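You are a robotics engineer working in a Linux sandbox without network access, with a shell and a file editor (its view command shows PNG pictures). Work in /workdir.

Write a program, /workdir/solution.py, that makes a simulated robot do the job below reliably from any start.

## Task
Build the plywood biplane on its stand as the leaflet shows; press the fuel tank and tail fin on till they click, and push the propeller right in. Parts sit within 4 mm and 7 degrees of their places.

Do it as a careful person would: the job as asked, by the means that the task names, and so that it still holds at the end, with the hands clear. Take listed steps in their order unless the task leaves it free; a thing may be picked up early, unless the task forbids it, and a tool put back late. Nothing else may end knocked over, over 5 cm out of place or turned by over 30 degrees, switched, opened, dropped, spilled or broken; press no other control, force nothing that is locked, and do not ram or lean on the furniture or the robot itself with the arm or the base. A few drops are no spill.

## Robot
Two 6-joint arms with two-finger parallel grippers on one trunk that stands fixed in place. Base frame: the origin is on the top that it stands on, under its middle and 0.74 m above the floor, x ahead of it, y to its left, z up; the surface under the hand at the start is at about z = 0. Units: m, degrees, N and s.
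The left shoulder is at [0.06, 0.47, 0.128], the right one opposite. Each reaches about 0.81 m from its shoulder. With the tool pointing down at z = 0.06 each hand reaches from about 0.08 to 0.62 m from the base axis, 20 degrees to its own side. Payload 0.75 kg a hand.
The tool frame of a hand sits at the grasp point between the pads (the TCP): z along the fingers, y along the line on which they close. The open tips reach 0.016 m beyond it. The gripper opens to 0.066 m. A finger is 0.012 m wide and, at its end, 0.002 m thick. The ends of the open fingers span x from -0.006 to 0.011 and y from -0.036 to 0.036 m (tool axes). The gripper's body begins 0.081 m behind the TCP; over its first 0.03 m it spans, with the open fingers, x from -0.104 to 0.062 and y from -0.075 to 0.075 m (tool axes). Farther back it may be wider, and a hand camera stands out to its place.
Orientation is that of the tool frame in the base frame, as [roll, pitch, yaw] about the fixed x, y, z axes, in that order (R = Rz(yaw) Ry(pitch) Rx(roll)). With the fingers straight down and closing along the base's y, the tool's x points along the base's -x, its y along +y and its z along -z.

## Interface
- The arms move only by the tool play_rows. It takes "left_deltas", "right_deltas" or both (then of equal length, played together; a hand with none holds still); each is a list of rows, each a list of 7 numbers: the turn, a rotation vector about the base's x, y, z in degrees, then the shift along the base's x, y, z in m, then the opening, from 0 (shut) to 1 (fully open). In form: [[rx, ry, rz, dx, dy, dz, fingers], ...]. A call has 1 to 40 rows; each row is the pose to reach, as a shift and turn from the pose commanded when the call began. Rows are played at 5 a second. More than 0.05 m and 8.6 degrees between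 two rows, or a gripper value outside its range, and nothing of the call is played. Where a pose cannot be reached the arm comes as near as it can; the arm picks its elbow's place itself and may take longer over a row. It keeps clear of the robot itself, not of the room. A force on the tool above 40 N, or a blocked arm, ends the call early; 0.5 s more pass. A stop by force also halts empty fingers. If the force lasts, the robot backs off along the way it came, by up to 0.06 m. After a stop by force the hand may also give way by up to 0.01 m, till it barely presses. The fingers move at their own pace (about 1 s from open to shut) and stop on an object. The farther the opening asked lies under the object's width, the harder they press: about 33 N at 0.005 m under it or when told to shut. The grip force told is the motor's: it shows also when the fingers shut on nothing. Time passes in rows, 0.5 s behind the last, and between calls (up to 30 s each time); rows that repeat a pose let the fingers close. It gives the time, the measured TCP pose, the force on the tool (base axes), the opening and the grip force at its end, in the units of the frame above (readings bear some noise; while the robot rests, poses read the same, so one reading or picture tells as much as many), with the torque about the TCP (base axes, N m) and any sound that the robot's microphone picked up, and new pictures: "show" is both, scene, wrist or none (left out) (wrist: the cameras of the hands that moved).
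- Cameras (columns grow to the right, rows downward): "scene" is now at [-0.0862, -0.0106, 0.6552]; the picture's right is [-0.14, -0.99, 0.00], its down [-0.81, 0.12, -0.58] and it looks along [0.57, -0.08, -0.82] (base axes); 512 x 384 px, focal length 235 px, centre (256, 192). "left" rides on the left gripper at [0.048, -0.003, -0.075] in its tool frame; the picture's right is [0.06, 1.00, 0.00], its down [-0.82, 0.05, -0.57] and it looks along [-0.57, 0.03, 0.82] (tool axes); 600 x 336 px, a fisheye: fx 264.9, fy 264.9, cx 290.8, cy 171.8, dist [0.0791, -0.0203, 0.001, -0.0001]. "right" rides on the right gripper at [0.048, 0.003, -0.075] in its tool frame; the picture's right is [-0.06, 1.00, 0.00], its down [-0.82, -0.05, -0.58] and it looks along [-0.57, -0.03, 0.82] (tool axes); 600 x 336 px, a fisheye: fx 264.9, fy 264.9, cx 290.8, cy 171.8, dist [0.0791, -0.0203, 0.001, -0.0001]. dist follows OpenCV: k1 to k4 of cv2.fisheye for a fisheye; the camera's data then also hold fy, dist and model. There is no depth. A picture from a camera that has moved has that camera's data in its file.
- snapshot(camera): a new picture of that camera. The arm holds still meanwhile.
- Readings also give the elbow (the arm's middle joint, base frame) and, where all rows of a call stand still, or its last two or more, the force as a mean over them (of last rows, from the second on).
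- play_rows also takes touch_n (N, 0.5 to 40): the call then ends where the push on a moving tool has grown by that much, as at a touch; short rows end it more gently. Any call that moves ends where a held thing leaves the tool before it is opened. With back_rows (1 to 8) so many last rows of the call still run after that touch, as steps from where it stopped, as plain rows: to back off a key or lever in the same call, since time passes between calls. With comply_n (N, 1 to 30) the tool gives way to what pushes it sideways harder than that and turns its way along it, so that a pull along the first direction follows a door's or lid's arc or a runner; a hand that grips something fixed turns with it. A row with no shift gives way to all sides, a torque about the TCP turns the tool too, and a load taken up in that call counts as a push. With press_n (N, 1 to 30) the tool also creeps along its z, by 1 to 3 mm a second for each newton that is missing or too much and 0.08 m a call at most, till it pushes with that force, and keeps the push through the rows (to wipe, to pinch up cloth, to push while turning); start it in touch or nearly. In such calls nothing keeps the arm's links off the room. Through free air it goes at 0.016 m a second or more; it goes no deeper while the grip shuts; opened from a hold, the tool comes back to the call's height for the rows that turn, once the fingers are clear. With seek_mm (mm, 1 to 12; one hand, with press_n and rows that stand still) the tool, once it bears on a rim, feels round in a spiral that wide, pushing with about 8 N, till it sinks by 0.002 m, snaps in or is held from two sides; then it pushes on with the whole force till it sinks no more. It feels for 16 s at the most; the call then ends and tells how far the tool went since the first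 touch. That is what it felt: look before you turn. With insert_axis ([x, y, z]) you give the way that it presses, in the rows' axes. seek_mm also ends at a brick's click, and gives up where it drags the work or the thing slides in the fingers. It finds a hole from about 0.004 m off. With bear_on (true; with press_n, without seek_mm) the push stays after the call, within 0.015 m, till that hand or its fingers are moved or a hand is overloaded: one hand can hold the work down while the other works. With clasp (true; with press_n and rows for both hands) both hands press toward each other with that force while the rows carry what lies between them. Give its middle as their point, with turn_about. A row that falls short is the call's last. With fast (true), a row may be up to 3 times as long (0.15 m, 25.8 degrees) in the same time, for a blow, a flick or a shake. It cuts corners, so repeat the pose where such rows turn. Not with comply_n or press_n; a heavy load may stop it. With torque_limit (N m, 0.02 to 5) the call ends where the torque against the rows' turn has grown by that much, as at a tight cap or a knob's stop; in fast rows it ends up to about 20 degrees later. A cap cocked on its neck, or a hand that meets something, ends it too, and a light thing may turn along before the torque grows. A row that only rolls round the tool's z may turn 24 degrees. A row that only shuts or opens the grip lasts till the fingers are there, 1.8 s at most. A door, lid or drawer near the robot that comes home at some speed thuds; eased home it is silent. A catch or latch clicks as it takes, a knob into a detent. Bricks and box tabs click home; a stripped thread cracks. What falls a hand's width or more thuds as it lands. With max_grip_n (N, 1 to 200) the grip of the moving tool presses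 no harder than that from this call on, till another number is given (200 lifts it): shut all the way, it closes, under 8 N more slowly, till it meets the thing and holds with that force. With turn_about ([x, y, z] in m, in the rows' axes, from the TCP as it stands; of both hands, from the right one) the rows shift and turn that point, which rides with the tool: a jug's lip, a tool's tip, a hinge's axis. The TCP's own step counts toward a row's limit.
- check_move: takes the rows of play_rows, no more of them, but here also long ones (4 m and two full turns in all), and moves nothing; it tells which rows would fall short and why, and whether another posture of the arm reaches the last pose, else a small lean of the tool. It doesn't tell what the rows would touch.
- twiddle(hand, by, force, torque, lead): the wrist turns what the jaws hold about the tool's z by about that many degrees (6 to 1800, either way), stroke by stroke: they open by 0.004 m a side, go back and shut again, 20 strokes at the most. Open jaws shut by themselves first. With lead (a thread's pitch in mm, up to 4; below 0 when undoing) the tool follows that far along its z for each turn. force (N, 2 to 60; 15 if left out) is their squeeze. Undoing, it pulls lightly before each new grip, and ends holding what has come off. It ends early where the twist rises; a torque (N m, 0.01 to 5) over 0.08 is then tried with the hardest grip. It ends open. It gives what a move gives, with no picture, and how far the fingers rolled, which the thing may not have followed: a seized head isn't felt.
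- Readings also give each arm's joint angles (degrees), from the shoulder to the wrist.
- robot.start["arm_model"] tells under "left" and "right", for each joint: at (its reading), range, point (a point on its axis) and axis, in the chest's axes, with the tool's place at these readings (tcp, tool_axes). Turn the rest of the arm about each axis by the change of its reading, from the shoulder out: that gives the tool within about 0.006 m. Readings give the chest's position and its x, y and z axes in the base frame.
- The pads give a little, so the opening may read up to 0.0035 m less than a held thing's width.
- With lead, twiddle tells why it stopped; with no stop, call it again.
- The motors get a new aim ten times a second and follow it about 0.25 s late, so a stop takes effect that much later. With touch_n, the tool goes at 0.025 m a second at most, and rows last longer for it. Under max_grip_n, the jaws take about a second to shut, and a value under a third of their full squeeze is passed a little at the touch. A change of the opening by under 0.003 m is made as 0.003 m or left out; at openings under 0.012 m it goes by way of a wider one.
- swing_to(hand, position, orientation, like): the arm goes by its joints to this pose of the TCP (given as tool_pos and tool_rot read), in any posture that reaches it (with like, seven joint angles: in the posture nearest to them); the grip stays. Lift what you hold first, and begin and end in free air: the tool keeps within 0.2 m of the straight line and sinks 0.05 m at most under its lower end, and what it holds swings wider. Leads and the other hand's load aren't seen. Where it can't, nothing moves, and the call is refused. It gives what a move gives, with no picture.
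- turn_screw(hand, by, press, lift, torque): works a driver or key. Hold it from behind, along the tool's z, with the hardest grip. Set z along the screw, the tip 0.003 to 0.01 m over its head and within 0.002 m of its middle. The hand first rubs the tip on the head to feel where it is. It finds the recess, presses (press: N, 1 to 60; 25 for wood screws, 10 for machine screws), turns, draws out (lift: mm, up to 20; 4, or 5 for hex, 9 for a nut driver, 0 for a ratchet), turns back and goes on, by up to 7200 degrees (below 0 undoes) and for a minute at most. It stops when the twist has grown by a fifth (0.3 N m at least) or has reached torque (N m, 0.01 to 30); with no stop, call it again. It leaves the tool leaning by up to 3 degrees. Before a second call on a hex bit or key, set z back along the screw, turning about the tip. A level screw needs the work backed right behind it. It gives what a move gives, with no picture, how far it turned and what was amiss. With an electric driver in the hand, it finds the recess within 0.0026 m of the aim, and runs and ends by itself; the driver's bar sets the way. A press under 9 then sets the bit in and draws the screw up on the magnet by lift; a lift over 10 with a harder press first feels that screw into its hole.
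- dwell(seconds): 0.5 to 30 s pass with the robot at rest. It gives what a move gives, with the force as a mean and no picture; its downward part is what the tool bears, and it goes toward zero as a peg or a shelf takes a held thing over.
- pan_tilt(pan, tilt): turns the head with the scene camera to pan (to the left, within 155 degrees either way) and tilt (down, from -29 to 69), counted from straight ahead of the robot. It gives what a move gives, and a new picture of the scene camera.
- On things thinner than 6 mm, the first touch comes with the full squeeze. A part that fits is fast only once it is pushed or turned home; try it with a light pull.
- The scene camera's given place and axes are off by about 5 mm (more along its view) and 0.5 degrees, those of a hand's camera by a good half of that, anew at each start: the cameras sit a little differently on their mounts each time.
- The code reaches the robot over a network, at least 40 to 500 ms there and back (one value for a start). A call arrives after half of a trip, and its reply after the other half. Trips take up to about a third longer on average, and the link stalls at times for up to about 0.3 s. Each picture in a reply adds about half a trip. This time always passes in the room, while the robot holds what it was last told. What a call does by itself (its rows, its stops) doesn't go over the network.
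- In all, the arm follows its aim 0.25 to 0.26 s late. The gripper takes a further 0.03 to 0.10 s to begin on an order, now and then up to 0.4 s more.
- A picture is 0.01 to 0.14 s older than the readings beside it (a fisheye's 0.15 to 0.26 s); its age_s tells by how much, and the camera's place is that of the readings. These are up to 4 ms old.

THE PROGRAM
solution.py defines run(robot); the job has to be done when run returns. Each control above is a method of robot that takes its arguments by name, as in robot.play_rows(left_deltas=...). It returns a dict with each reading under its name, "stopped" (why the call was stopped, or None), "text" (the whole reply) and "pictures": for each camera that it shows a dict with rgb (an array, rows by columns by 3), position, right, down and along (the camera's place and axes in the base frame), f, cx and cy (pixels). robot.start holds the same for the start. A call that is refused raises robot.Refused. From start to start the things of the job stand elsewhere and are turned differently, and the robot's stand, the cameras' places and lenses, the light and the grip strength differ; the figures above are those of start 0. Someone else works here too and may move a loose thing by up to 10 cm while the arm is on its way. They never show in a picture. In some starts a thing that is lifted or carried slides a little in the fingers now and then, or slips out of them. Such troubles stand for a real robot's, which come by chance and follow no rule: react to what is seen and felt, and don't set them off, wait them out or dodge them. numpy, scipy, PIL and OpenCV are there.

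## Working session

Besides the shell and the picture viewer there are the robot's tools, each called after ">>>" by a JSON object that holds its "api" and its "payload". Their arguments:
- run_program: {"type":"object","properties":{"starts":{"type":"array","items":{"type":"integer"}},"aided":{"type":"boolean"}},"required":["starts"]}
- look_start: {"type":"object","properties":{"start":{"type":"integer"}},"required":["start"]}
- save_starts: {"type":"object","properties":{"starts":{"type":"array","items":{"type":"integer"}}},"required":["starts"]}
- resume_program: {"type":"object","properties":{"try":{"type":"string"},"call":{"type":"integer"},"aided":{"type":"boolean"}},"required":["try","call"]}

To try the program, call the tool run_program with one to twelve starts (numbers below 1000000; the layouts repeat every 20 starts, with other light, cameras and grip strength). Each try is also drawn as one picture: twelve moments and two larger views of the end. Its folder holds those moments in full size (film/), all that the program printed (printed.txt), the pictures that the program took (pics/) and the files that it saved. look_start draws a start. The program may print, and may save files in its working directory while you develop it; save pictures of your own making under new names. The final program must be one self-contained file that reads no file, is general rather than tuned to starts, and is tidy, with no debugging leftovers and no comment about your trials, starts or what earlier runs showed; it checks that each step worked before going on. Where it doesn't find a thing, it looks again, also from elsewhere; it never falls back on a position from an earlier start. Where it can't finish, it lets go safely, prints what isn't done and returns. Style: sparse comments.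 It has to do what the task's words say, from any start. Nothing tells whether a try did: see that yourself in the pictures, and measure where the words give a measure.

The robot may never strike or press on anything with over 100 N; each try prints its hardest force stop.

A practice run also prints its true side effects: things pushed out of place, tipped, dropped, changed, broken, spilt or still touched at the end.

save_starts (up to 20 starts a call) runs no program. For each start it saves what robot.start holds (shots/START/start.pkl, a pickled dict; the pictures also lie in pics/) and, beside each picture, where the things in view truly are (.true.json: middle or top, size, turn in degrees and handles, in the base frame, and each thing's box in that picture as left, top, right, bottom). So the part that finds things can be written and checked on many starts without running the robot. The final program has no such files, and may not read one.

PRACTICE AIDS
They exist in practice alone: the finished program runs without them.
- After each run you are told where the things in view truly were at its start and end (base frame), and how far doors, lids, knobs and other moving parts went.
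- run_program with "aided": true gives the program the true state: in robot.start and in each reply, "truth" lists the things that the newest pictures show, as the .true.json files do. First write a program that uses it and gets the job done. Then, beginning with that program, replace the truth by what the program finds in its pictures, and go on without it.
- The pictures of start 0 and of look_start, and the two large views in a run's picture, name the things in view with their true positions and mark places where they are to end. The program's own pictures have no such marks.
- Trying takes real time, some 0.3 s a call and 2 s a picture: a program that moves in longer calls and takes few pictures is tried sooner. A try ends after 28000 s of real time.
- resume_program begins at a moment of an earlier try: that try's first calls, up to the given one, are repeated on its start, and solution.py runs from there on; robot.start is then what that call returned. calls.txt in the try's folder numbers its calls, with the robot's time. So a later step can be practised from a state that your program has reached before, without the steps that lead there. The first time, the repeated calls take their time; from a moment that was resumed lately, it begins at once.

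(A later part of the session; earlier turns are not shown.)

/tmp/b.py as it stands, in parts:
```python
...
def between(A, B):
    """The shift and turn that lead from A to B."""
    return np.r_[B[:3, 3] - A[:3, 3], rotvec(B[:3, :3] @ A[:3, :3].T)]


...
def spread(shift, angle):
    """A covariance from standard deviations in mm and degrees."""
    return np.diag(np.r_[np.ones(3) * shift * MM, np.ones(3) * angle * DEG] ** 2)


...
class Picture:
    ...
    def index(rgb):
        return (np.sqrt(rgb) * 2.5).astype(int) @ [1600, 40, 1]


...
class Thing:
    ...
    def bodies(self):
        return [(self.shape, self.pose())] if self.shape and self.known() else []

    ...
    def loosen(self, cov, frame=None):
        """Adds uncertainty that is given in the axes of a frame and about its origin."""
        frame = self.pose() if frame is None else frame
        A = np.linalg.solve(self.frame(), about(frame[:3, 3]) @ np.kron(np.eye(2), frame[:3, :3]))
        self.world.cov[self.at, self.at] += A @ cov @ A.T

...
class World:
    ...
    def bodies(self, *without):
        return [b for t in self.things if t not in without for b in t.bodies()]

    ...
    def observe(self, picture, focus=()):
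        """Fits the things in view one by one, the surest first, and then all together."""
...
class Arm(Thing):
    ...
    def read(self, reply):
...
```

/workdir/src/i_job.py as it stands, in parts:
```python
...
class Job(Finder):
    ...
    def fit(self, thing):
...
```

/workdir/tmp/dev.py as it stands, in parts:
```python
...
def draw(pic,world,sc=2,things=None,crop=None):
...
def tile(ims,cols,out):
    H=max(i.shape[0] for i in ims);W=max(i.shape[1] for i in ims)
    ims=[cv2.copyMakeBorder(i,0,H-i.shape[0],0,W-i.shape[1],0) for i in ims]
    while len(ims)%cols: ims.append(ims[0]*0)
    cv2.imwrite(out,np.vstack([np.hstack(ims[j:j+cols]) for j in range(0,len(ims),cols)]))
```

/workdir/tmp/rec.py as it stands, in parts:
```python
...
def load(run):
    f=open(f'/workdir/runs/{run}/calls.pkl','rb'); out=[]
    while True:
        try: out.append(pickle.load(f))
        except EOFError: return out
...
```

>>> {"api": "run_program", "payload": {"starts": [43,48,60,61,62,64,66,67,70,71,74,77]}}

```text
start 43: the program ran to its end; ended at 19 s after 14 calls; force stops 0; side effects: none; picture: runs/032_start43/film.png
truly, at the start (base frame, m): biplane stand middle [0.305, 0.044, 0.041], turned 93.0 degrees; undercarriage middle [0.153, -0.343, 0.036], turned 90.0 degrees; lower wing middle [0.27, 0.344, 0.028], turned -108.0 degrees; fuselage middle [0.14, -0.102, 0.035], turned 177.0 degrees; wing strut middle [0.24, -0.277, 0.036], turned -91.0 degrees; wing strut middle [0.24, -0.315, 0.036], turned -91.0 degrees; upper wing middle [0.339, 0.322, 0.028], turned -108.0 degrees; tailplane middle [0.224, 0.435, 0.028], turned -108.0 degrees; propeller middle [0.256, -0.351, 0.043], turned -1.0 degrees; fuel tank middle [0.157, 0.367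, 0.007], turned 52.0 degrees; tail fin middle [0.21, 0.198, 0.006], turned 143.0 degrees; fuselage parts board middle [0.287, -0.261, 0.025], turned -91.0 degrees; wing parts board middle [0.274, 0.343, 0.013], turned -108.0 degrees; biplane leaflet middle [0.546, 0.076, 0.133], turned -92.0 degrees
truly, at the end (base frame, m): biplane stand middle [0.305, 0.044, 0.041], turned 93.0 degrees; undercarriage middle [0.153, -0.343, 0.036], turned 90.0 degrees; lower wing middle [0.27, 0.344, 0.028], turned -108.0 degrees; fuselage middle [0.14, -0.102, 0.035], turned 177.0 degrees; wing strut middle [0.24, -0.277, 0.036], turned -91.0 degrees; wing strut middle [0.24, -0.315, 0.036], turned -91.0 degrees; upper wing middle [0.339, 0.322, 0.028], turned -108.0 degrees; tailplane middle [0.224, 0.435, 0.028], turned -108.0 degrees; propeller middle [0.256, -0.351, 0.043], turned -1.0 degrees; fuel tank middle [0.157, 0.367, 0.007], turned 52.0 degrees; tail fin middle [0.21, 0.198, 0.006], turned 143.0 degrees; fuselage parts board middle [0.287, -0.261, 0.025], turned -91.0 degrees; wing parts board middle [0.274, 0.343, 0.013], turned -108.0 degrees; biplane leaflet middle [0.546, 0.076, 0.133], turned -92.0 degrees

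start 48: the program ran to its end; ended at 14 s after 14 calls; force stops 0; side effects: none; picture: runs/032_start48/film.png
truly, at the start (base frame, m): biplane stand middle [0.333, -0.012, 0.041], turned -83.0 degrees; undercarriage middle [0.124, -0.224, 0.036], turned -71.0 degrees; lower wing middle [0.318, 0.302, 0.028], turned -94.0 degrees; fuselage middle [0.16, -0.117, 0.035], turned 93.0 degrees; wing strut middle [0.279, -0.296, 0.036], turned -87.0 degrees; wing strut middle [0.281, -0.334, 0.036], turned -87.0 degrees; upper wing middle [0.391, 0.297, 0.028], turned -94.0 degrees; tailplane middle [0.253, 0.38, 0.028], turned -94.0 degrees; propeller middle [0.299, -0.37, 0.043], turned 3.0 degrees; fuel tank middle [0.277, 0.158, 0.01], turned 87.0 degrees; tail fin middle [0.158, 0.111, 0.006], turned 142.0 degrees; wing parts board middle [0.323, 0.302, 0.013], turned -94.0 degrees; fuselage parts board middle [0.324, -0.278, 0.025], turned -87.0 degrees; biplane leaflet middle [0.584, -0.013, 0.133], turned -80.0 degrees
truly, at the end (base frame, m): biplane stand middle [0.333, -0.012, 0.041], turned -83.0 degrees; undercarriage middle [0.124, -0.224, 0.036], turned -71.0 degrees; lower wing middle [0.318, 0.302, 0.028], turned -94.0 degrees; fuselage middle [0.16, -0.117, 0.035], turned 93.0 degrees; wing strut middle [0.279, -0.296, 0.036], turned -87.0 degrees; wing strut middle [0.281, -0.334, 0.036], turned -87.0 degrees; upper wing middle [0.391, 0.297, 0.028], turned -94.0 degrees; tailplane middle [0.253, 0.38, 0.028], turned -94.0 degrees; propeller middle [0.299, -0.37, 0.043], turned 3.0 degrees; fuel tank middle [0.277, 0.158, 0.01], turned 87.0 degrees; tail fin middle [0.158, 0.111, 0.006], turned 142.0 degrees;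 wing parts board middle [0.323, 0.302, 0.013], turned -94.0 degrees; fuselage parts board middle [0.324, -0.278, 0.025], turned -87.0 degrees; biplane leaflet middle [0.584, -0.013, 0.133], turned -80.0 degrees

start 60: the program ran to its end; ended at 15 s after 14 calls; force stops 0; side effects: none; picture: runs/032_start60/film.png
truly, at the start (base frame, m): biplane stand middle [0.252, -0.013, 0.041], turned 118.0 degrees; undercarriage middle [0.281, -0.161, 0.036], turned 176.0 degrees; lower wing middle [0.276, 0.263, 0.028], turned -91.0 degrees; fuselage middle [0.289, -0.547, 0.035], turned -94.0 degrees; wing strut middle [0.246, -0.377, 0.036], turned -93.0 degrees; wing strut middle [0.244, -0.415, 0.036], turned -93.0 degrees; upper wing middle [0.349, 0.262, 0.028], turned -91.0 degrees; tailplane middle [0.206, 0.336, 0.028], turned -91.0 degrees; propeller middle [0.258, -0.452, 0.043], turned -3.0 degrees; fuel tank middle [0.135, 0.202, 0.007], turned 89.0 degrees; tail fin middle [0.203, 0.177, 0.038], turned -1.0 degrees; biplane leaflet middle [0.534, -0.045, 0.133], turned -93.0 degrees; wing parts board middle [0.281, 0.263, 0.013], turned -91.0 degrees; fuselage parts board middle [0.293, -0.363, 0.025], turned -93.0 degrees
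truly, at the end (base frame, m): biplane stand middle [0.252, -0.013, 0.041], turned 118.0 degrees; undercarriage middle [0.281, -0.161, 0.036], turned 176.0 degrees; lower wing middle [0.276, 0.263, 0.028], turned -91.0 degrees; fuselage middle [0.289, -0.547, 0.035], turned -94.0 degrees; wing strut middle [0.246, -0.377, 0.036], turned -93.0 degrees; wing strut middle [0.244, -0.415, 0.036], turned -93.0 degrees; upper wing middle [0.349, 0.262, 0.028], turned -91.0 degrees; tailplane middle [0.206, 0.336, 0.028], turned -91.0 degrees; propeller middle [0.258, -0.452, 0.043], turned -3.0 degrees; fuel tank middle [0.135, 0.202, 0.007], turned 89.0 degrees; tail fin middle [0.203, 0.177, 0.038], turned -1.0 degrees; wing parts board middle [0.281, 0.263, 0.013], turned -91.0 degrees; fuselage parts board middle [0.293, -0.363, 0.025], turned -93.0 degrees; biplane leaflet middle [0.534, -0.045, 0.133], turned -93.0 degrees

start 61: the program ran to its end; ended at 19 s after 14 calls; force stops 0; side effects: none; picture: runs/032_start61/film.png
truly, at the start (base frame, m): biplane stand middle [0.328, 0.07, 0.041], turned -101.0 degrees; undercarriage middle [0.294, -0.165, 0.04], turned -83.0 degrees; lower wing middle [0.33, 0.356, 0.028], turned -94.0 degrees; fuselage middle [0.167, -0.164, 0.035], turned -166.0 degrees; wing strut middle [0.307, -0.246, 0.036], turned -83.0 degrees; wing strut middle [0.312, -0.284, 0.036], turned -83.0 degrees; upper wing middle [0.403, 0.35, 0.028], turned -94.0 degrees; tailplane middle [0.265, 0.433, 0.028], turned -94.0 degrees; propeller middle [0.333, -0.318, 0.043], turned 7.0 degrees; fuel tank middle [0.194, 0.308, 0.007], turned 14.0 degrees; tail fin middle [0.17, 0.223, 0.006], turned -116.0 degrees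; wing parts board middle [0.335, 0.355, 0.013], turned -94.0 degrees; fuselage parts board middle [0.351, -0.224, 0.025], turned -83.0 degrees; biplane leaflet middle [0.602, 0.048, 0.133], turned -93.0 degrees
truly, at the end (base frame, m): biplane stand middle [0.328, 0.07, 0.041], turned -101.0 degrees; undercarriage middle [0.294, -0.165, 0.04], turned -83.0 degrees; lower wing middle [0.33, 0.356, 0.028], turned -94.0 degrees; fuselage middle [0.167, -0.164, 0.035], turned -166.0 degrees; wing strut middle [0.307, -0.246, 0.036], turned -83.0 degrees; wing strut middle [0.312, -0.284, 0.036], turned -83.0 degrees; upper wing middle [0.403, 0.35, 0.028], turned -94.0 degrees; tailplane middle [0.265, 0.433, 0.028], turned -94.0 degrees; propeller middle [0.333, -0.318, 0.043], turned 7.0 degrees; fuel tank middle [0.194, 0.308, 0.007], turned 14.0 degrees; tail fin middle [0.17, 0.223, 0.006], turned -116.0 degrees; fuselage parts board middle [0.351, -0.224, 0.025], turned -83.0 degrees; wing parts board middle [0.335, 0.355, 0.013], turned -94.0 degrees; biplane leaflet middle [0.602, 0.048, 0.133], turned -93.0 degrees

start 62: the program ran to its end; ended at 16 s after 14 calls; force stops 0; side effects: none; picture: runs/032_start62/film.png
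truly, at the start (base frame, m): biplane stand middle [0.299, 0.051, 0.041], turned 159.0 degrees; undercarriage middle [0.118, -0.034, 0.036], turned -122.0 degrees; lower wing middle [0.281, 0.391, 0.028], turned -93.0 degrees; fuselage middle [0.322, -0.239, 0.051], turned -178.0 degrees; wing strut middle [0.225, -0.273, 0.036], turned -88.0 degrees; wing strut middle [0.226, -0.311, 0.036], turned -88.0 degrees; upper wing middle [0.354, 0.388, 0.028], turned -93.0 degrees; tailplane middle [0.213, 0.467, 0.028], turned -93.0 degrees; propeller middle [0.243, -0.347, 0.043], turned 2.0 degrees; fuel tank middle [0.168, 0.298, 0.015], turned -94.0 degrees; tail fin middle [0.166, 0.157, 0.006], turned 32.0 degrees; fuselage parts board middle [0.27, -0.255, 0.025], turned -88.0 degrees; biplane leaflet middle [0.524, 0.098, 0.133], turned -93.0 degrees; wing parts board middle [0.286, 0.391, 0.013], turned -93.0 degrees
truly, at the end (base frame, m): biplane stand middle [0.299, 0.051, 0.041], turned 159.0 degrees; undercarriage middle [0.118, -0.034, 0.036], turned -122.0 degrees; lower wing middle [0.281, 0.391, 0.028], turned -93.0 degrees; fuselage middle [0.322, -0.239, 0.051], turned -178.0 degrees; wing strut middle [0.225, -0.273, 0.036], turned -88.0 degrees; wing strut middle [0.226, -0.311, 0.036], turned -88.0 degrees; upper wing middle [0.354, 0.388, 0.028], turned -93.0 degrees; tailplane middle [0.213, 0.467, 0.028], turned -93.0 degrees; propeller middle [0.243, -0.347, 0.043], turned 2.0 degrees; fuel tank middle [0.168, 0.298, 0.015], turned -94.0 degrees; tail fin middle [0.166, 0.157, 0.006], turned 32.0 degrees; fuselage parts board middle [0.27, -0.255, 0.025], turned -88.0 degrees; wing parts board middle [0.286, 0.391, 0.013], turned -93.0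 degrees; biplane leaflet middle [0.524, 0.098, 0.133], turned -93.0 degrees

start 64: the program ran to its end; ended at 16 s after 14 calls; force stops 0; side effects: none; picture: runs/032_start64/film.png
truly, at the start (base frame, m): biplane stand middle [0.248, -0.054, 0.041], turned -91.0 degrees; undercarriage middle [0.252, -0.292, 0.04], turned -86.0 degrees; lower wing middle [0.291, 0.18, 0.028], turned -86.0 degrees; fuselage middle [0.251, -0.171, 0.035], turned -72.0 degrees; wing strut middle [0.26, -0.374, 0.036], turned -86.0 degrees; wing strut middle [0.262, -0.412, 0.036], turned -86.0 degrees; upper wing middle [0.364, 0.185, 0.028], turned -86.0 degrees; tailplane middle [0.216, 0.248, 0.028], turned -86.0 degrees; propeller middle [0.281, -0.447, 0.043], turned 4.0 degrees; fuel tank middle [0.222, 0.154, 0.023], turned 4.0 degrees; tail fin middle [0.127, 0.126, 0.006], turned -52.0 degrees; wing parts board middle [0.296, 0.18, 0.013], turned -86.0 degrees; biplane leaflet middle [0.568, -0.005, 0.133], turned -89.0 degrees; fuselage parts board middle [0.304, -0.355, 0.025], turned -86.0 degrees
truly, at the end (base frame, m): biplane stand middle [0.248, -0.054, 0.041], turned -91.0 degrees; undercarriage middle [0.252, -0.292, 0.04], turned -86.0 degrees; lower wing middle [0.291, 0.18, 0.028], turned -86.0 degrees; fuselage middle [0.251, -0.171, 0.035], turned -72.0 degrees; wing strut middle [0.26, -0.374, 0.036], turned -86.0 degrees; wing strut middle [0.262, -0.412, 0.036], turned -86.0 degrees; upper wing middle [0.364, 0.185, 0.028], turned -86.0 degrees; tailplane middle [0.216, 0.248, 0.028], turned -86.0 degrees; propeller middle [0.281, -0.447, 0.043], turned 4.0 degrees; fuel tank middle [0.222, 0.154, 0.023], turned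 4.0 degrees; tail fin middle [0.127, 0.126, 0.006], turned -52.0 degrees; wing parts board middle [0.296, 0.18, 0.013], turned -86.0 degrees; fuselage parts board middle [0.304, -0.355, 0.025], turned -86.0 degrees; biplane leaflet middle [0.568, -0.005, 0.133], turned -89.0 degrees

start 66: the program ran to its end; ended at 16 s after 14 calls; force stops 0; side effects: none; picture: runs/032_start66/film.png
truly, at the start (base frame, m): biplane stand middle [0.301, 0.059, 0.041], turned -69.0 degrees; undercarriage middle [0.055, -0.098, 0.036], turned 94.0 degrees; lower wing middle [0.332, 0.326, 0.028], turned -94.0 degrees; fuselage middle [0.372, -0.19, 0.051], turned -164.0 degrees; wing strut middle [0.286, -0.246, 0.036], turned -74.0 degrees; wing strut middle [0.296, -0.283, 0.036], turned -74.0 degrees; upper wing middle [0.405, 0.321, 0.028], turned -94.0 degrees; tailplane middle [0.266, 0.402, 0.028], turned -94.0 degrees; propeller middle [0.321, -0.314, 0.043], turned 16.0 degrees; fuel tank middle [0.189, 0.376, 0.007], turned 151.0 degrees; tail fin middle [0.196, 0.222, 0.009], turned -152.0 degrees; fuselage parts board middle [0.326, -0.219, 0.025], turned -74.0 degrees; wing parts board middle [0.337, 0.325, 0.013], turned -94.0 degrees; biplane leaflet middle [0.598, 0.067, 0.133], turned -95.0 degrees
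truly, at the end (base frame, m): biplane stand middle [0.301, 0.059, 0.041], turned -69.0 degrees; undercarriage middle [0.055, -0.098, 0.036], turned 94.0 degrees; lower wing middle [0.332, 0.326, 0.028], turned -94.0 degrees; fuselage middle [0.372, -0.19, 0.051], turned -164.0 degrees; wing strut middle [0.286, -0.246, 0.036], turned -74.0 degrees; wing strut middle [0.296, -0.283, 0.036], turned -74.0 degrees; upper wing middle [0.405, 0.321, 0.028], turned -94.0 degrees; tailplane middle [0.266, 0.402, 0.028], turned -94.0 degrees; propeller middle [0.321, -0.314, 0.043], turned 16.0 degrees; fuel tank middle [0.189, 0.376, 0.007], turned 151.0 degrees; tail fin middle [0.196, 0.222, 0.009], turned -152.0 degrees; fuselage parts board middle [0.326, -0.219, 0.025], turned -74.0 degrees; wing parts board middle [0.337, 0.325, 0.013], turned -94.0 degrees; biplane leaflet middle [0.598, 0.067, 0.133], turned -95.0 degrees

start 67: the program ran to its end; ended at 16 s after 14 calls; force stops 0; side effects: none; picture: runs/032_start67/film.png
truly, at the start (base frame, m): biplane stand middle [0.286, 0.019, 0.041], turned -26.0 degrees; undercarriage middle [0.305, -0.179, 0.04], turned -93.0 degrees; lower wing middle [0.333, 0.362, 0.028], turned -85.0 degrees; fuselage middle [0.402, -0.235, 0.051], turned 177.0 degrees; wing strut middle [0.303, -0.261, 0.036], turned -93.0 degrees; wing strut middle [0.3, -0.299, 0.036], turned -93.0 degrees; upper wing middle [0.406, 0.369, 0.028], turned -85.0 degrees; tailplane middle [0.256, 0.427, 0.028], turned -85.0 degrees; propeller middle [0.314, -0.336, 0.043], turned -3.0 degrees; fuel tank middle [0.191, 0.33, 0.007], turned 93.0 degrees; tail fin middle [0.155, 0.189, 0.006], turned 44.0 degrees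; fuselage parts board middle [0.349, -0.248, 0.025], turned -93.0 degrees; wing parts board middle [0.338, 0.363, 0.013], turned -85.0 degrees; biplane leaflet middle [0.596, 0.088, 0.133], turned -92.0 degrees
truly, at the end (base frame, m): biplane stand middle [0.286, 0.019, 0.041], turned -26.0 degrees; undercarriage middle [0.305, -0.179, 0.04], turned -93.0 degrees; lower wing middle [0.333, 0.362, 0.028], turned -85.0 degrees; fuselage middle [0.402, -0.235, 0.051], turned 177.0 degrees; wing strut middle [0.303, -0.261, 0.036], turned -93.0 degrees; wing strut middle [0.3, -0.299, 0.036], turned -93.0 degrees; upper wing middle [0.406, 0.369, 0.028], turned -85.0 degrees; tailplane middle [0.256, 0.427, 0.028], turned -85.0 degrees; propeller middle [0.314, -0.336, 0.043], turned -3.0 degrees; fuel tank middle [0.191, 0.33, 0.007], turned 93.0 degrees; tail fin middle [0.155, 0.189, 0.006], turned 44.0 degrees; fuselage parts board middle [0.349, -0.248, 0.025], turned -93.0 degrees; wing parts board middle [0.338, 0.363, 0.013], turned -85.0 degrees; biplane leaflet middle [0.596, 0.088, 0.133], turned -92.0 degrees

start 70: the program ran to its end; ended at 15 s after 14 calls; force stops 0; side effects: none; picture: runs/032_start70/film.png
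truly, at the start (base frame, m): biplane stand middle [0.301, -0.08, 0.041], turned -122.0 degrees; undercarriage middle [0.302, -0.284, 0.04], turned -91.0 degrees; lower wing middle [0.327, 0.207, 0.028], turned -95.0 degrees; fuselage middle [0.358, -0.539, 0.035], turned -101.0 degrees; wing strut middle [0.302, -0.366, 0.036], turned -91.0 degrees; wing strut middle [0.301, -0.404, 0.036], turned -91.0 degrees; upper wing middle [0.399, 0.201, 0.028], turned -95.0 degrees; tailplane middle [0.262, 0.285, 0.028], turned -95.0 degrees; propeller middle [0.317, -0.441, 0.043], turned -1.0 degrees; fuel tank middle [0.161, 0.301, 0.007], turned 143.0 degrees; tail fin middle [0.177, 0.168, 0.006], turned 131.0 degrees; fuselage parts board middle [0.348, -0.351, 0.025], turned -91.0 degrees; biplane leaflet middle [0.576, -0.013, 0.133], turned -89.0 degrees; wing parts board middle [0.332, 0.207, 0.013], turned -95.0 degrees
truly, at the end (base frame, m): biplane stand middle [0.301, -0.08, 0.041], turned -122.0 degrees; undercarriage middle [0.302, -0.284, 0.04], turned -91.0 degrees; lower wing middle [0.327, 0.207, 0.028], turned -95.0 degrees; fuselage middle [0.358, -0.539, 0.035], turned -101.0 degrees; wing strut middle [0.302, -0.366, 0.036], turned -91.0 degrees; wing strut middle [0.301, -0.404, 0.036], turned -91.0 degrees; upper wing middle [0.399, 0.201, 0.028], turned -95.0 degrees; tailplane middle [0.262, 0.285, 0.028], turned -95.0 degrees; propeller middle [0.317, -0.441, 0.043], turned -1.0 degrees; fuel tank middle [0.161, 0.301, 0.007], turned 143.0 degrees; tail fin middle [0.177, 0.168, 0.006], turned 131.0 degrees; wing parts board middle [0.332, 0.207, 0.013], turned -95.0 degrees; fuselage parts board middle [0.348, -0.351, 0.025], turned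 -91.0 degrees; biplane leaflet middle [0.576, -0.013, 0.133], turned -89.0 degrees

start 71: the program ran to its end; ended at 14 s after 14 calls; force stops 0; side effects: none; picture: runs/032_start71/film.png
truly, at the start (base frame, m): biplane stand middle [0.25, -0.059, 0.041], turned 41.0 degrees; undercarriage middle [0.237, -0.274, 0.04], turned -89.0 degrees; lower wing middle [0.278, 0.279, 0.028], turned -89.0 degrees; fuselage middle [0.122, -0.28, 0.035], turned -22.0 degrees; wing strut middle [0.241, -0.356, 0.036], turned -89.0 degrees; wing strut middle [0.241, -0.394, 0.036], turned -89.0 degrees; upper wing middle [0.351, 0.28, 0.028], turned -89.0 degrees; tailplane middle [0.206, 0.35, 0.028], turned -89.0 degrees; propeller middle [0.258, -0.43, 0.043], turned 1.0 degrees; fuel tank middle [0.11, 0.3, 0.007], turned -13.0 degrees; tail fin middle [0.133, 0.154, 0.006], turned -50.0 degrees; biplane leaflet middle [0.52, -0.042, 0.133], turned -86.0 degrees; fuselage parts board middle [0.286, -0.339, 0.025], turned -89.0 degrees; wing parts board middle [0.283, 0.279, 0.013], turned -89.0 degrees
truly, at the end (base frame, m): biplane stand middle [0.25, -0.059, 0.041], turned 41.0 degrees; undercarriage middle [0.237, -0.274, 0.04], turned -89.0 degrees; lower wing middle [0.278, 0.279, 0.028], turned -89.0 degrees; fuselage middle [0.122, -0.28, 0.035], turned -22.0 degrees; wing strut middle [0.241, -0.356, 0.036], turned -89.0 degrees; wing strut middle [0.241, -0.394, 0.036], turned -89.0 degrees; upper wing middle [0.351, 0.28, 0.028], turned -89.0 degrees; tailplane middle [0.206, 0.35, 0.028], turned -89.0 degrees; propeller middle [0.258, -0.43, 0.043], turned 1.0 degrees; fuel tank middle [0.11, 0.3, 0.007], turned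 -13.0 degrees; tail fin middle [0.133, 0.154, 0.006], turned -50.0 degrees; wing parts board middle [0.283, 0.279, 0.013], turned -89.0 degrees; fuselage parts board middle [0.286, -0.339, 0.025], turned -89.0 degrees; biplane leaflet middle [0.52, -0.042, 0.133], turned -86.0 degrees

start 74: the program ran to its end; ended at 17 s after 14 calls; force stops 0; side effects: none; picture: runs/032_start74/film.png
truly, at the start (base frame, m): biplane stand middle [0.344, 0.059, 0.041], turned 41.0 degrees; undercarriage middle [0.303, -0.154, 0.04], turned -91.0 degrees; lower wing middle [0.339, 0.333, 0.028], turned -82.0 degrees; fuselage middle [0.402, -0.206, 0.051], turned 179.0 degrees; wing strut middle [0.304, -0.236, 0.036], turned -91.0 degrees; wing strut middle [0.303, -0.274, 0.036], turned -91.0 degrees; upper wing middle [0.411, 0.343, 0.028], turned -82.0 degrees; tailplane middle [0.258, 0.394, 0.028], turned -82.0 degrees; propeller middle [0.319, -0.311, 0.043], turned -1.0 degrees; fuel tank middle [0.178, 0.278, 0.007], turned 64.0 degrees; tail fin middle [0.175, 0.191, 0.006], turned 135.0 degrees; fuselage parts board middle [0.35, -0.221, 0.025], turned -91.0 degrees; wing parts board middle [0.343, 0.333, 0.013], turned -82.0 degrees; biplane leaflet middle [0.596, 0.09, 0.133], turned -83.0 degrees
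truly, at the end (base frame, m): biplane stand middle [0.344, 0.059, 0.041], turned 41.0 degrees; undercarriage middle [0.303, -0.154, 0.04], turned -91.0 degrees; lower wing middle [0.339, 0.333, 0.028], turned -82.0 degrees; fuselage middle [0.402, -0.206, 0.051], turned 179.0 degrees; wing strut middle [0.304, -0.236, 0.036], turned -91.0 degrees; wing strut middle [0.303, -0.274, 0.036], turned -91.0 degrees; upper wing middle [0.411, 0.343, 0.028], turned -82.0 degrees; tailplane middle [0.258, 0.394, 0.028], turned -82.0 degrees; propeller middle [0.319, -0.311, 0.043], turned -1.0 degrees; fuel tank middle [0.178, 0.278, 0.007], turned 64.0 degrees; tail fin middle [0.175, 0.191, 0.006], turned 135.0 degrees; fuselage parts board middle [0.35, -0.221, 0.025], turned -91.0 degrees; wing parts board middle [0.343, 0.333, 0.013], turned -82.0 degrees; biplane leaflet middle [0.596, 0.09, 0.133], turned -83.0 degrees

start 77: the program ran to its end; ended at 23 s after 14 calls; force stops 0; side effects: none; picture: runs/032_start77/film.png
truly, at the start (base frame, m): biplane stand middle [0.285, 0.077, 0.041], turned 89.0 degrees; undercarriage middle [0.311, -0.128, 0.04], turned -88.0 degrees; lower wing middle [0.328, 0.439, 0.028], turned -90.0 degrees; fuselage middle [0.413, -0.175, 0.051], turned -178.0 degrees; wing strut middle [0.316, -0.21, 0.036], turned -88.0 degrees; wing strut middle [0.317, -0.248, 0.036], turned -88.0 degrees; upper wing middle [0.401, 0.439, 0.028], turned -90.0 degrees; tailplane middle [0.258, 0.512, 0.028], turned -90.0 degrees; propeller middle [0.335, -0.284, 0.043], turned 2.0 degrees; fuel tank middle [0.192, 0.434, 0.007], turned -107.0 degrees; tail fin middle [0.153, 0.268, 0.006], turned -55.0 degrees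; wing parts board middle [0.333, 0.439, 0.013], turned -90.0 degrees; fuselage parts board middle [0.361, -0.192, 0.025], turned -88.0 degrees; biplane leaflet middle [0.606, 0.045, 0.133], turned -89.0 degrees
truly, at the end (base frame, m): biplane stand middle [0.285, 0.077, 0.041], turned 89.0 degrees; undercarriage middle [0.311, -0.128, 0.04], turned -88.0 degrees; lower wing middle [0.328, 0.439, 0.028], turned -90.0 degrees; fuselage middle [0.413, -0.175, 0.051], turned -178.0 degrees; wing strut middle [0.316, -0.21, 0.036], turned -88.0 degrees; upper wing middle [0.401, 0.439, 0.028], turned -90.0 degrees; tailplane middle [0.258, 0.512, 0.028], turned -90.0 degrees; fuel tank middle [0.192, 0.434, 0.007], turned -107.0 degrees; tail fin middle [0.153, 0.268, 0.006], turned -55.0 degrees; wing parts board middle [0.333, 0.439, 0.013], turned -90.0 degrees; fuselage parts board middle [0.361, -0.192, 0.025], turned -88.0 degrees; biplane leaflet middle [0.606, 0.045, 0.133], turned -89.0 degrees
```

```bash
cd /workdir && export OMP_NUM_THREADS=1; cat > tmp/t27.py <<'E'
import sys,os,glob; sys.path[:0]=['/workdir/src','/workdir/tmp']
from dev import *
from i_job import *
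from rec import *
ims=[]
f6=lambda A,B:(between(A,B)*[1e3,1e3,1e3,57,57,57]).round(1)
for run in sorted(glob.glob('/workdir/runs/032_*')):
    C=load(os.path.basename(run))
    class R: start=C[0][2]
    for k in (0,1):
        out=[]
        for mode in ('old','good','diff'):
            rig=Rig(R); arm=rig.arms[k]; S=[c[2] for c in C if c[0]=='snapshot' and c[1]['camera']==arm.side]; T0=arm.camera.T
            def pic(r):
                arm.read(r); return Picture(r['pictures'][arm.side],arm.camera)
            if mode=='diff':
                wide=pic(S[0]); p=pic(S[1])
                change=np.log((p.image+10)/(wide.image+10))
                moved=np.clip(norm(change-np.median(change,(0,1)),axis=2)/.12-.5,0,1)[...,None]
                p.image=np.float32(moved*COLOURS['dark'][0]+(1-moved)*arm.camera.mat)
                arm.marks=lambda c:arm.bodies()[:2] if c is arm.camera else []
                rig.world.observe(p); s1=arm.fit.support; T1=arm.camera.T; ims.append(draw(p,rig.world,.75,things=[arm]))
                arm.camera.loosen(spread(.7,.15))
            sup=[]
            for r in ([R.start,S[2]] if mode=='old' else [S[2],S[0]] if mode=='good' else [S[0],S[2]]):
                rig.world.observe(pic(r)); sup.append(round(float(arm.fit.support),2))
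            out.append((arm.camera.T,sup))
        print(run[-2:],arm.side[0],'good',f6(T0,out[1][0])[:3],out[1][1],'old',f6(out[1][0],out[0][0])[:3],'| coarse %.2f'%s1,f6(out[1][0],T1),'final',f6(out[1][0],out[2][0])[:3],out[2][1])
tile(ims[:12],4,'/workdir/tmp/o.png')
E
python3 tmp/t27.py
```

```text
Traceback (most recent call last):
  File "/workdir/tmp/t27.py", line 26, in <module>
    rig.world.observe(pic(r)); sup.append(round(float(arm.fit.support),2))
                      ~~~^^^
  File "/workdir/tmp/t27.py", line 15, in pic
    arm.read(r); return Picture(r['pictures'][arm.side],arm.camera)
    ~~~~~~~~^^^
  File "/workdir/src/e_arm.py", line 19, in read
    self.tool = pose(Rotation.from_euler('xyz', reply[self.side + '_tool_rot'], degrees=True).as_matrix(), reply[self.side + '_tool_pos'])
                                                ~~~~~^^^^^^^^^^^^^^^^^^^^^^^^^
KeyError: 'left_tool_rot'
```

View /workdir/tmp/o.png

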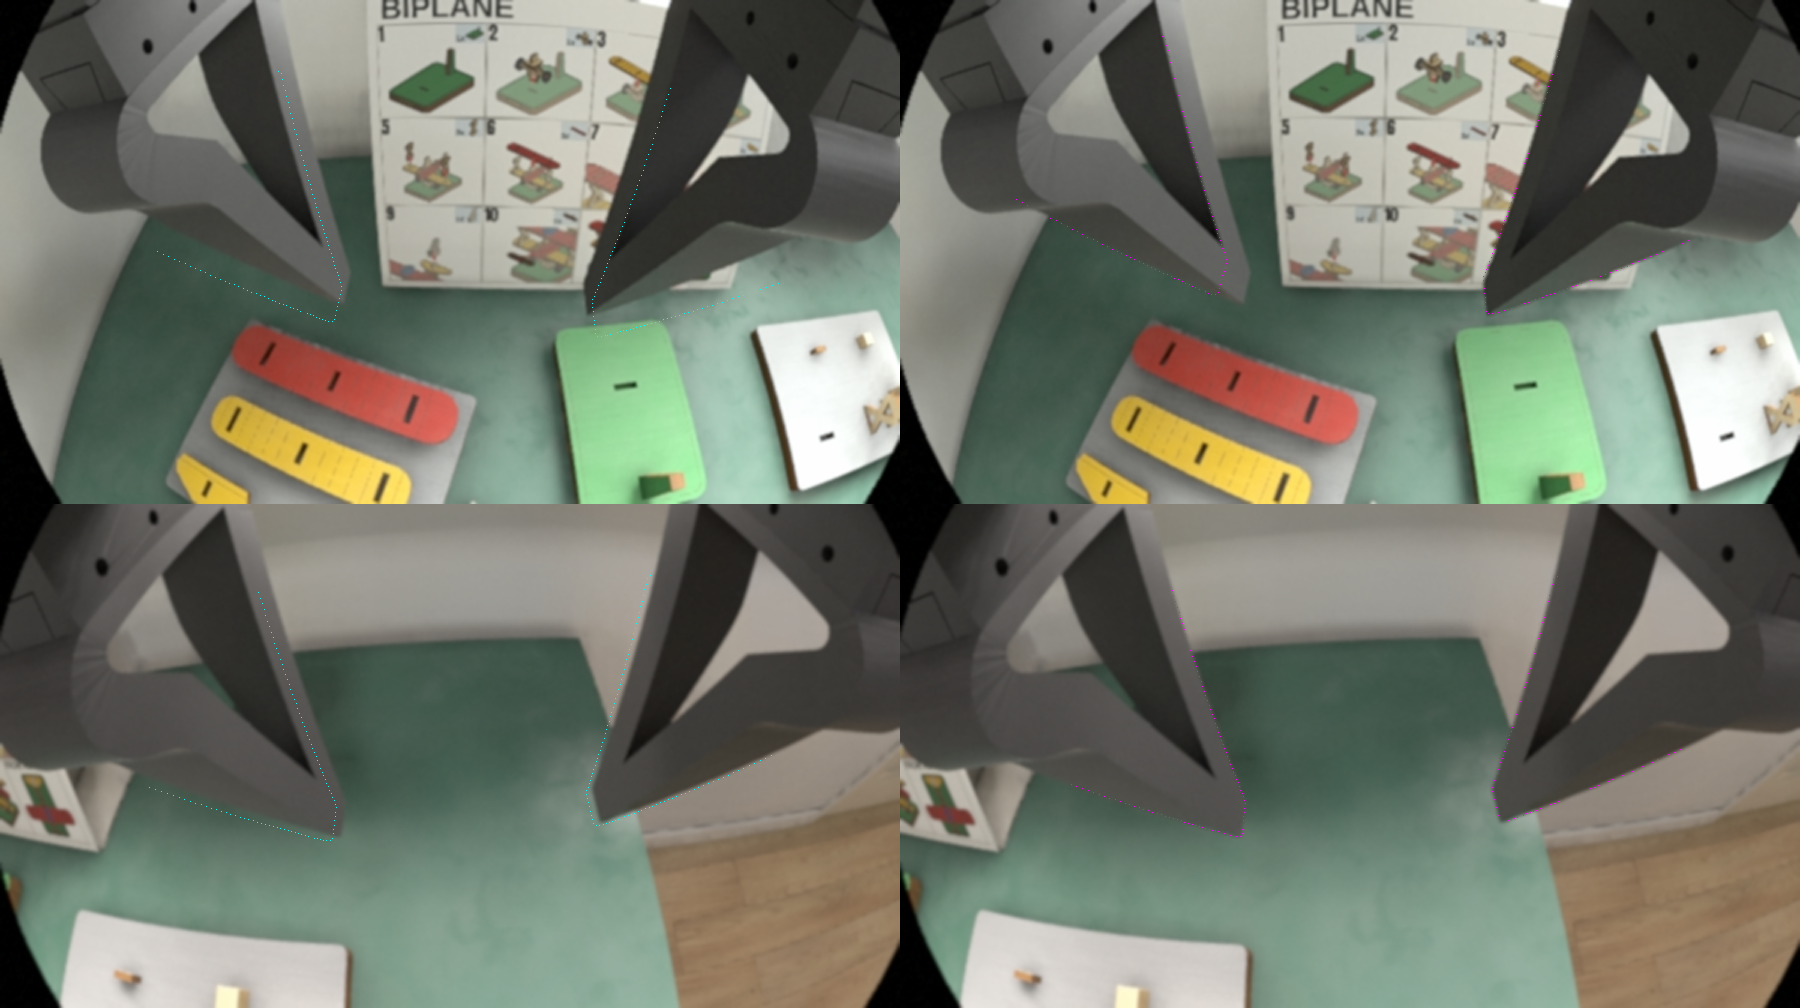

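```bash
cd /workdir && export OMP_NUM_THREADS=1; sed -i "s/S=\[c\[2\] for c in C if c\[0\]=='snapshot' and c\[1\]\['camera'\]==arm.side\]/S=[dict(C[i-1][2],pictures=c[2]['pictures']) for i,c in enumerate(C) if c[0]=='snapshot' and c[1]['camera']==arm.side]/" tmp/t27.py; python3 tmp/t27.py
```

```text
43 l good [ 3.  -5.2  5.8] [0.63, 0.76] old [-0.1  0.  -0.2] | coarse 0.83 [  5.2   4.1 -14.3  -0.2   0.1   1.5] final [  4.    4.1 -11.2] [0.75, 0.6]
43 r good [ 1.2  2.3 -0.9] [0.86, 0.8] old [-0. -0.  0.] | coarse 0.90 [ 0.6 -0.2 -3.   0.   0.2 -0.2] final [-0.1  0.  -0.1] [0.81, 0.86]
48 l good [-0.9  1.6  0.3] [0.85, 0.8] old [-0.1 -0.   0. ] | coarse 0.92 [ 1.1  0.2 -5.1  0.   0.2  0.3] final [ 0.   0.2 -0.3] [0.81, 0.83]
48 r good [-1.2 -3.4  1.7] [0.89, 0.9] old [ 0.   0.2 -0.1] | coarse 0.87 [ 0.3 -0.  -3.3  0.3  0.3 -0.2] final [-0.1  0.  -0.1] [0.91, 0.85]
60 l good [-0.5 -2.2 -0. ] [0.84, 0.93] old [0. 0. 0.] | coarse 0.95 [ 0.7  0.1 -3.   0.1  0.   0. ] final [ 0.   0.  -0.1] [0.91, 0.84]
60 r good [ 6.7  2.8 -5.2] [0.9, 0.92] old [ 0.   0.  -0.1] | coarse 0.87 [ 1.5 -0.1 -6.3 -0.2  0.3 -0. ] final [-0.  -0.1 -0.3] [0.91, 0.88]
61 l good [ 3.7  0.5 -5.7] [0.76, 0.95] old [-0.   0.   0.1] | coarse 0.93 [ 0.6  0.2 -3.   0.   0.2  0.2] final [-0.  -0.1 -0.1] [0.95, 0.77]
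61 r good [ 1.7  0.9 -3.2] [0.93, 0.86] old [-0. -0.  0.] | coarse 0.84 [ 0.7 -0.4 -3.9 -0.1  0.2 -0.3] final [-0.   0.1 -0.2] [0.85, 0.92]
62 l good [-3.4 -0.6  2.3] [0.73, 0.75] old [ 0.  0. -0.] | coarse 0.97 [ 1.3 -0.4 -4.9  0.  -0.  -0.2] final [ 0.  -0.1 -0.1] [0.74, 0.73]
62 r good [-0.8 -2.1 -0. ] [0.91, 0.89] old [-0.   0.1  0.1] | coarse 0.91 [ 1.  -0.3 -5.6 -0.   0.4 -0.4] final [-0.1  0.1 -0.2] [0.89, 0.88]
64 l good [-1.3 -2.2 -0.4] [0.84, 0.87] old [ 0. -0. -0.] | coarse 0.87 [ 0.6 -0.1 -2.9  0.2  0.1 -0.2] final [-0.   0.  -0.1] [0.88, 0.83]
64 r good [-1.2  2.1  4.5] [0.83, 0.96] old [ 0. -0.  0.] | coarse 0.87 [ 0.9 -0.1 -4.4 -0.2  0.1 -0. ] final [-0.   0.1 -0.1] [0.96, 0.84]
66 l good [-2.1  2.8  0.2] [0.74, 0.9] old [ 0. -0. -0.] | coarse 0.91 [ 0.6 -0.4 -4.7 -0.2  0.5 -0.2] final [-0.1 -0.1 -0.1] [0.9, 0.74]
66 r good [ 0.7 -4.5 -3.1] [0.89, 0.86] old [-0.   0.5  0.1] | coarse 0.91 [ 0.6  0.9 -4.   0.4  0.2  0.2] final [ 0.2  0.5 -0.5] [0.87, 0.89]
67 l good [ 3.8 -2.4 -1.6] [0.77, 0.74] old [-0. -0.  0.] | coarse 0.90 [ 0.9 -0.  -4.3  0.2  0.2 -0.1] final [-0.1  0.1 -0.2] [0.72, 0.74]
67 r good [ 1.1 -2.5 -2.5] [0.88, 0.89] old [ 0.  -0.  -0.1] | coarse 0.93 [ 1.1  0.1 -3.7 -0.  -0.1  0.2] final [ 0.  -0.1 -0.2] [0.88, 0.88]
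70 l good [ 2.2  3.6 -5.2] [0.87, 0.86] old [ 0.1  0.2 -0.1] | coarse 0.90 [ 0.6  0.1 -1.9  0.3 -0.1 -0.1] final [ 0.1  0.2 -0.2] [0.82, 0.84]
70 r good [ 1.6  0.  -6.2] [0.79, 0.89] old [-0.  0.  0.] | coarse 0.90 [ 0.7  0.1 -4.1 -0.1  0.2  0.1] final [ 0.   0.  -0.1] [0.87, 0.81]
71 l good [1.  0.2 1.2] [0.87, 0.89] old [ 0. -0. -0.] | coarse 0.94 [ 1.3 -0.3 -5.1 -0.   0.2 -0.1] final [-0.  -0.2 -0.2] [0.89, 0.85]
71 r good [ 0.9 -1.5 -2.1] [0.74, 0.95] old [-0. -0.  0.] | coarse 0.89 [ 0.9 -0.1 -4.6  0.   0.2 -0.2] final [-0.   0.  -0.1] [0.93, 0.72]
74 l good [-0.5 -0.3  0.9] [0.8, 0.78] old [-0.  -0.1 -0. ] | coarse 0.91 [ 0.6  0.1 -4.1  0.1  0.2  0.1] final [-0.  -0.  -0.2] [0.78, 0.81]
74 r good [0. 0. 0.] [0.54, 0.53] old [ 0.3 -2.  -3.6] | coarse 0.95 [ 1.4 -2.  -8.7  0.2  0.1 -0.2] final [ 0.3 -2.  -3.8] [0.76, 0.7]
77 l good [-1.6  1.  -0.3] [0.69, 0.88] old [ 0.1  0.2 -0.1] | coarse 0.91 [ 0.9  0.1 -4.   0.2  0.1 -0. ] final [ 0.1  0.2 -0.3] [0.9, 0.7]
77 r good [ 3.1  1.5 -3.4] [0.82, 0.81] old [ 0.  0. -0.] | coarse 0.86 [ 1.  -0.1 -5.2 -0.2  0.2  0. ] final [-0.   0.  -0.2] [0.81, 0.8]
```

View /workdir/tmp/o.png

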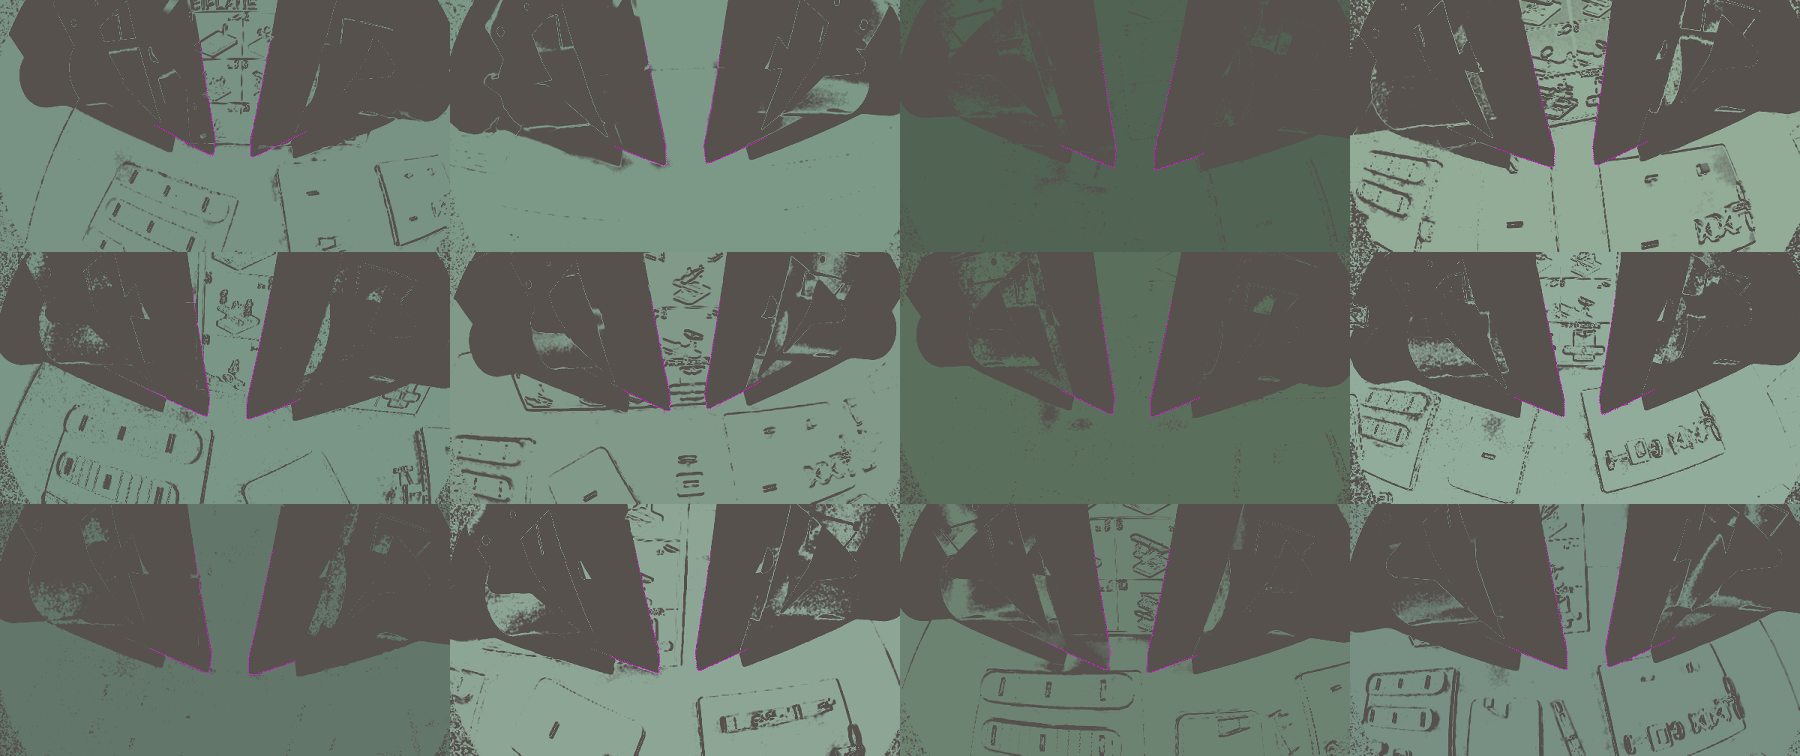

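```bash
cd /workdir && export OMP_NUM_THREADS=1; python3 - <<'E'
s=open('tmp/t27.py').read()
a=s.index("                change="); b=s.index("                p.image=")
s=s[:a]+"""                change=cv2.medianBlur(norm(p.image-wide.image*np.median(p.image/(wide.image+1)),axis=2).astype(np.float32),5)
                moved=(change/(cv2.dilate(change,np.ones((9,9)))+10))[...,None]
"""+s[b:]
s=s.replace("spread(.7,.15)","spread(np.array([.7,.7,2]),.2)").replace("arm=rig.arms[k];","arm=rig.arms[k]; arm.camera.loosen(spread(2,0));")
open('tmp/t27.py','w').write(s)
E
python3 tmp/t27.py | sed -E 's/ +/ /g'
```

```text
43 l good [ 2.9 -5.1 5.7] [0.63, 0.77] old [ 0.1 -0.2 -0.1] | coarse 0.73 [ 3.6 4.2 -10.2 -0.2 -0. 1.4] final [ 4. 4. -11.] [0.73, 0.58]
43 r good [ 1.2 2.3 -1. ] [0.86, 0.8] old [-0. -0. 0.] | coarse 0.79 [-0.2 -0.2 -0.6 -0. 0.3 -0.1] final [-0.1 0.1 -0.1] [0.8, 0.86]
48 l good [-0.8 1.6 0.3] [0.85, 0.8] old [-0.1 -0.1 0.1] | coarse 0.68 [-0.2 0.1 -0.8 0.1 0.3 0. ] final [-0. 0.1 -0.2] [0.82, 0.84]
48 r good [-1.2 -3.5 1.7] [0.88, 0.9] old [-0. 0. -0.] | coarse 0.77 [-0.7 0.1 0.3 0.2 0.3 -0.1] final [-0.1 0.1 -0.1] [0.9, 0.84]
60 l good [-0.5 -2.2 -0. ] [0.85, 0.93] old [0. 0. 0.] | coarse 0.79 [-0.6 0.3 -0.6 0.1 0.4 0.2] final [-0.1 0. -0.1] [0.9, 0.85]
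60 r good [ 6.7 2.9 -5.2] [0.9, 0.92] old [ 0. 0. -0.1] | coarse 0.76 [-0.2 -0.3 -0.6 -0.1 0.2 -0.1] final [-0.1 -0. -0.1] [0.92, 0.86]
61 l good [ 3.7 0.5 -5.7] [0.76, 0.95] old [-0. 0. 0.] | coarse 0.87 [-0.6 0.3 -0.1 0. 0.3 0.1] final [-0.1 -0.1 -0.1] [0.95, 0.76]
61 r good [ 1.7 0.9 -3.2] [0.93, 0.86] old [-0. -0. -0.] | coarse 0.82 [-0.5 -0.4 -0.1 -0.1 0.3 -0.1] final [-0.1 0.1 -0.1] [0.84, 0.92]
62 l good [-3.4 -0.6 2.3] [0.73, 0.75] old [-0. 0. -0.] | coarse 0.85 [-0.2 0.4 0.1 0.1 0.1 0.2] final [-0. 0. -0.] [0.74, 0.75]
62 r good [-0.8 -2.1 -0.1] [0.91, 0.9] old [-0. 0. 0.1] | coarse 0.81 [-0.2 -0.3 -1. -0.1 0.4 -0.3] final [-0. 0.1 -0.1] [0.89, 0.88]
64 l good [-1.3 -2.3 -0.4] [0.84, 0.87] old [ 0. -0. -0.] | coarse 0.82 [-0.4 0.1 -0.9 0. 0.4 0. ] final [-0.1 -0.1 -0.1] [0.87, 0.84]
64 r good [-1.2 2.2 4.5] [0.84, 0.96] old [ 0. -0. 0.] | coarse 0.81 [-0.2 -0.3 -0.5 -0.1 0.2 -0.1] final [-0.1 0.1 -0. ] [0.95, 0.84]
66 l good [-2.1 2.8 0.2] [0.73, 0.9] old [-0. 0. 0.] | coarse 0.84 [-0.7 -0. 0.1 -0. 0.4 -0.1] final [-0.1 -0. -0. ] [0.9, 0.75]
66 r good [ 0.7 -4.5 -3.2] [0.9, 0.86] old [ 0.1 0.2 -0.3] | coarse 0.88 [-0.7 0.6 -0.2 0.2 0.4 0.3] final [-0. 0.1 -0.2] [0.87, 0.91]
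67 l good [ 3.8 -2.5 -1.6] [0.77, 0.74] old [-0. -0. 0.] | coarse 0.81 [-0.2 0.2 -0.5 0. 0.2 0.1] final [-0.1 -0. -0.1] [0.73, 0.74]
67 r good [ 1.1 -2.6 -2.5] [0.88, 0.9] old [ 0. -0. -0.1] | coarse 0.87 [-0.2 0. 0.5 -0. -0. 0.1] final [-0.1 0.1 0. ] [0.88, 0.88]
70 l good [ 2.2 3.7 -5.2] [0.87, 0.86] old [ 0.1 0.2 -0.1] | coarse 0.83 [-0.5 0.3 0.8 0.2 0.1 0.1] final [-0. 0.1 -0.1] [0.82, 0.83]
70 r good [ 1.6 -0. -6.2] [0.78, 0.89] old [-0. 0. 0.] | coarse 0.85 [-0.5 0. -0.6 -0.1 0.4 0.1] final [-0.1 0. -0.1] [0.87, 0.8]
71 l good [1. 0.2 1.2] [0.87, 0.89] old [0. 0. 0.] | coarse 0.82 [-0. 0.1 -1.2 -0. 0.2 0. ] final [-0.1 -0.1 -0.1] [0.9, 0.87]
71 r good [ 0.9 -1.5 -2.1] [0.75, 0.95] old [-0. -0. 0.] | coarse 0.81 [-0.8 -0.1 -0.2 -0. 0.4 -0. ] final [-0.1 0. -0.1] [0.94, 0.71]
74 l good [-0.5 -0.3 1. ] [0.8, 0.78] old [-0. -0.1 -0. ] | coarse 0.79 [-0.8 0.2 0.2 0.1 0.3 0.1] final [-0.1 0. -0.1] [0.77, 0.83]
74 r good [0. 0. 0.] [0.54, 0.53] old [ 0.3 -2. -3.6] | coarse 0.85 [-0.4 -1.9 -3.5 0.2 0.3 -0.1] final [ 0.1 -2. -3.7] [0.75, 0.68]
77 l good [-1.5 1.2 -0.4] [0.7, 0.9] old [0. 0. 0.] | coarse 0.72 [-0.3 -0.1 -0.2 -0. 0.2 0. ] final [-0.1 -0.1 -0. ] [0.89, 0.7]
77 r good [ 3.1 1.5 -3.4] [0.82, 0.81] old [-0. -0. 0.] | coarse 0.67 [-4.8 -2.5 12.5 -0.1 -0.1 -0.9] final [-3. -4.8 9.6] [0.77, 0.76]
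```

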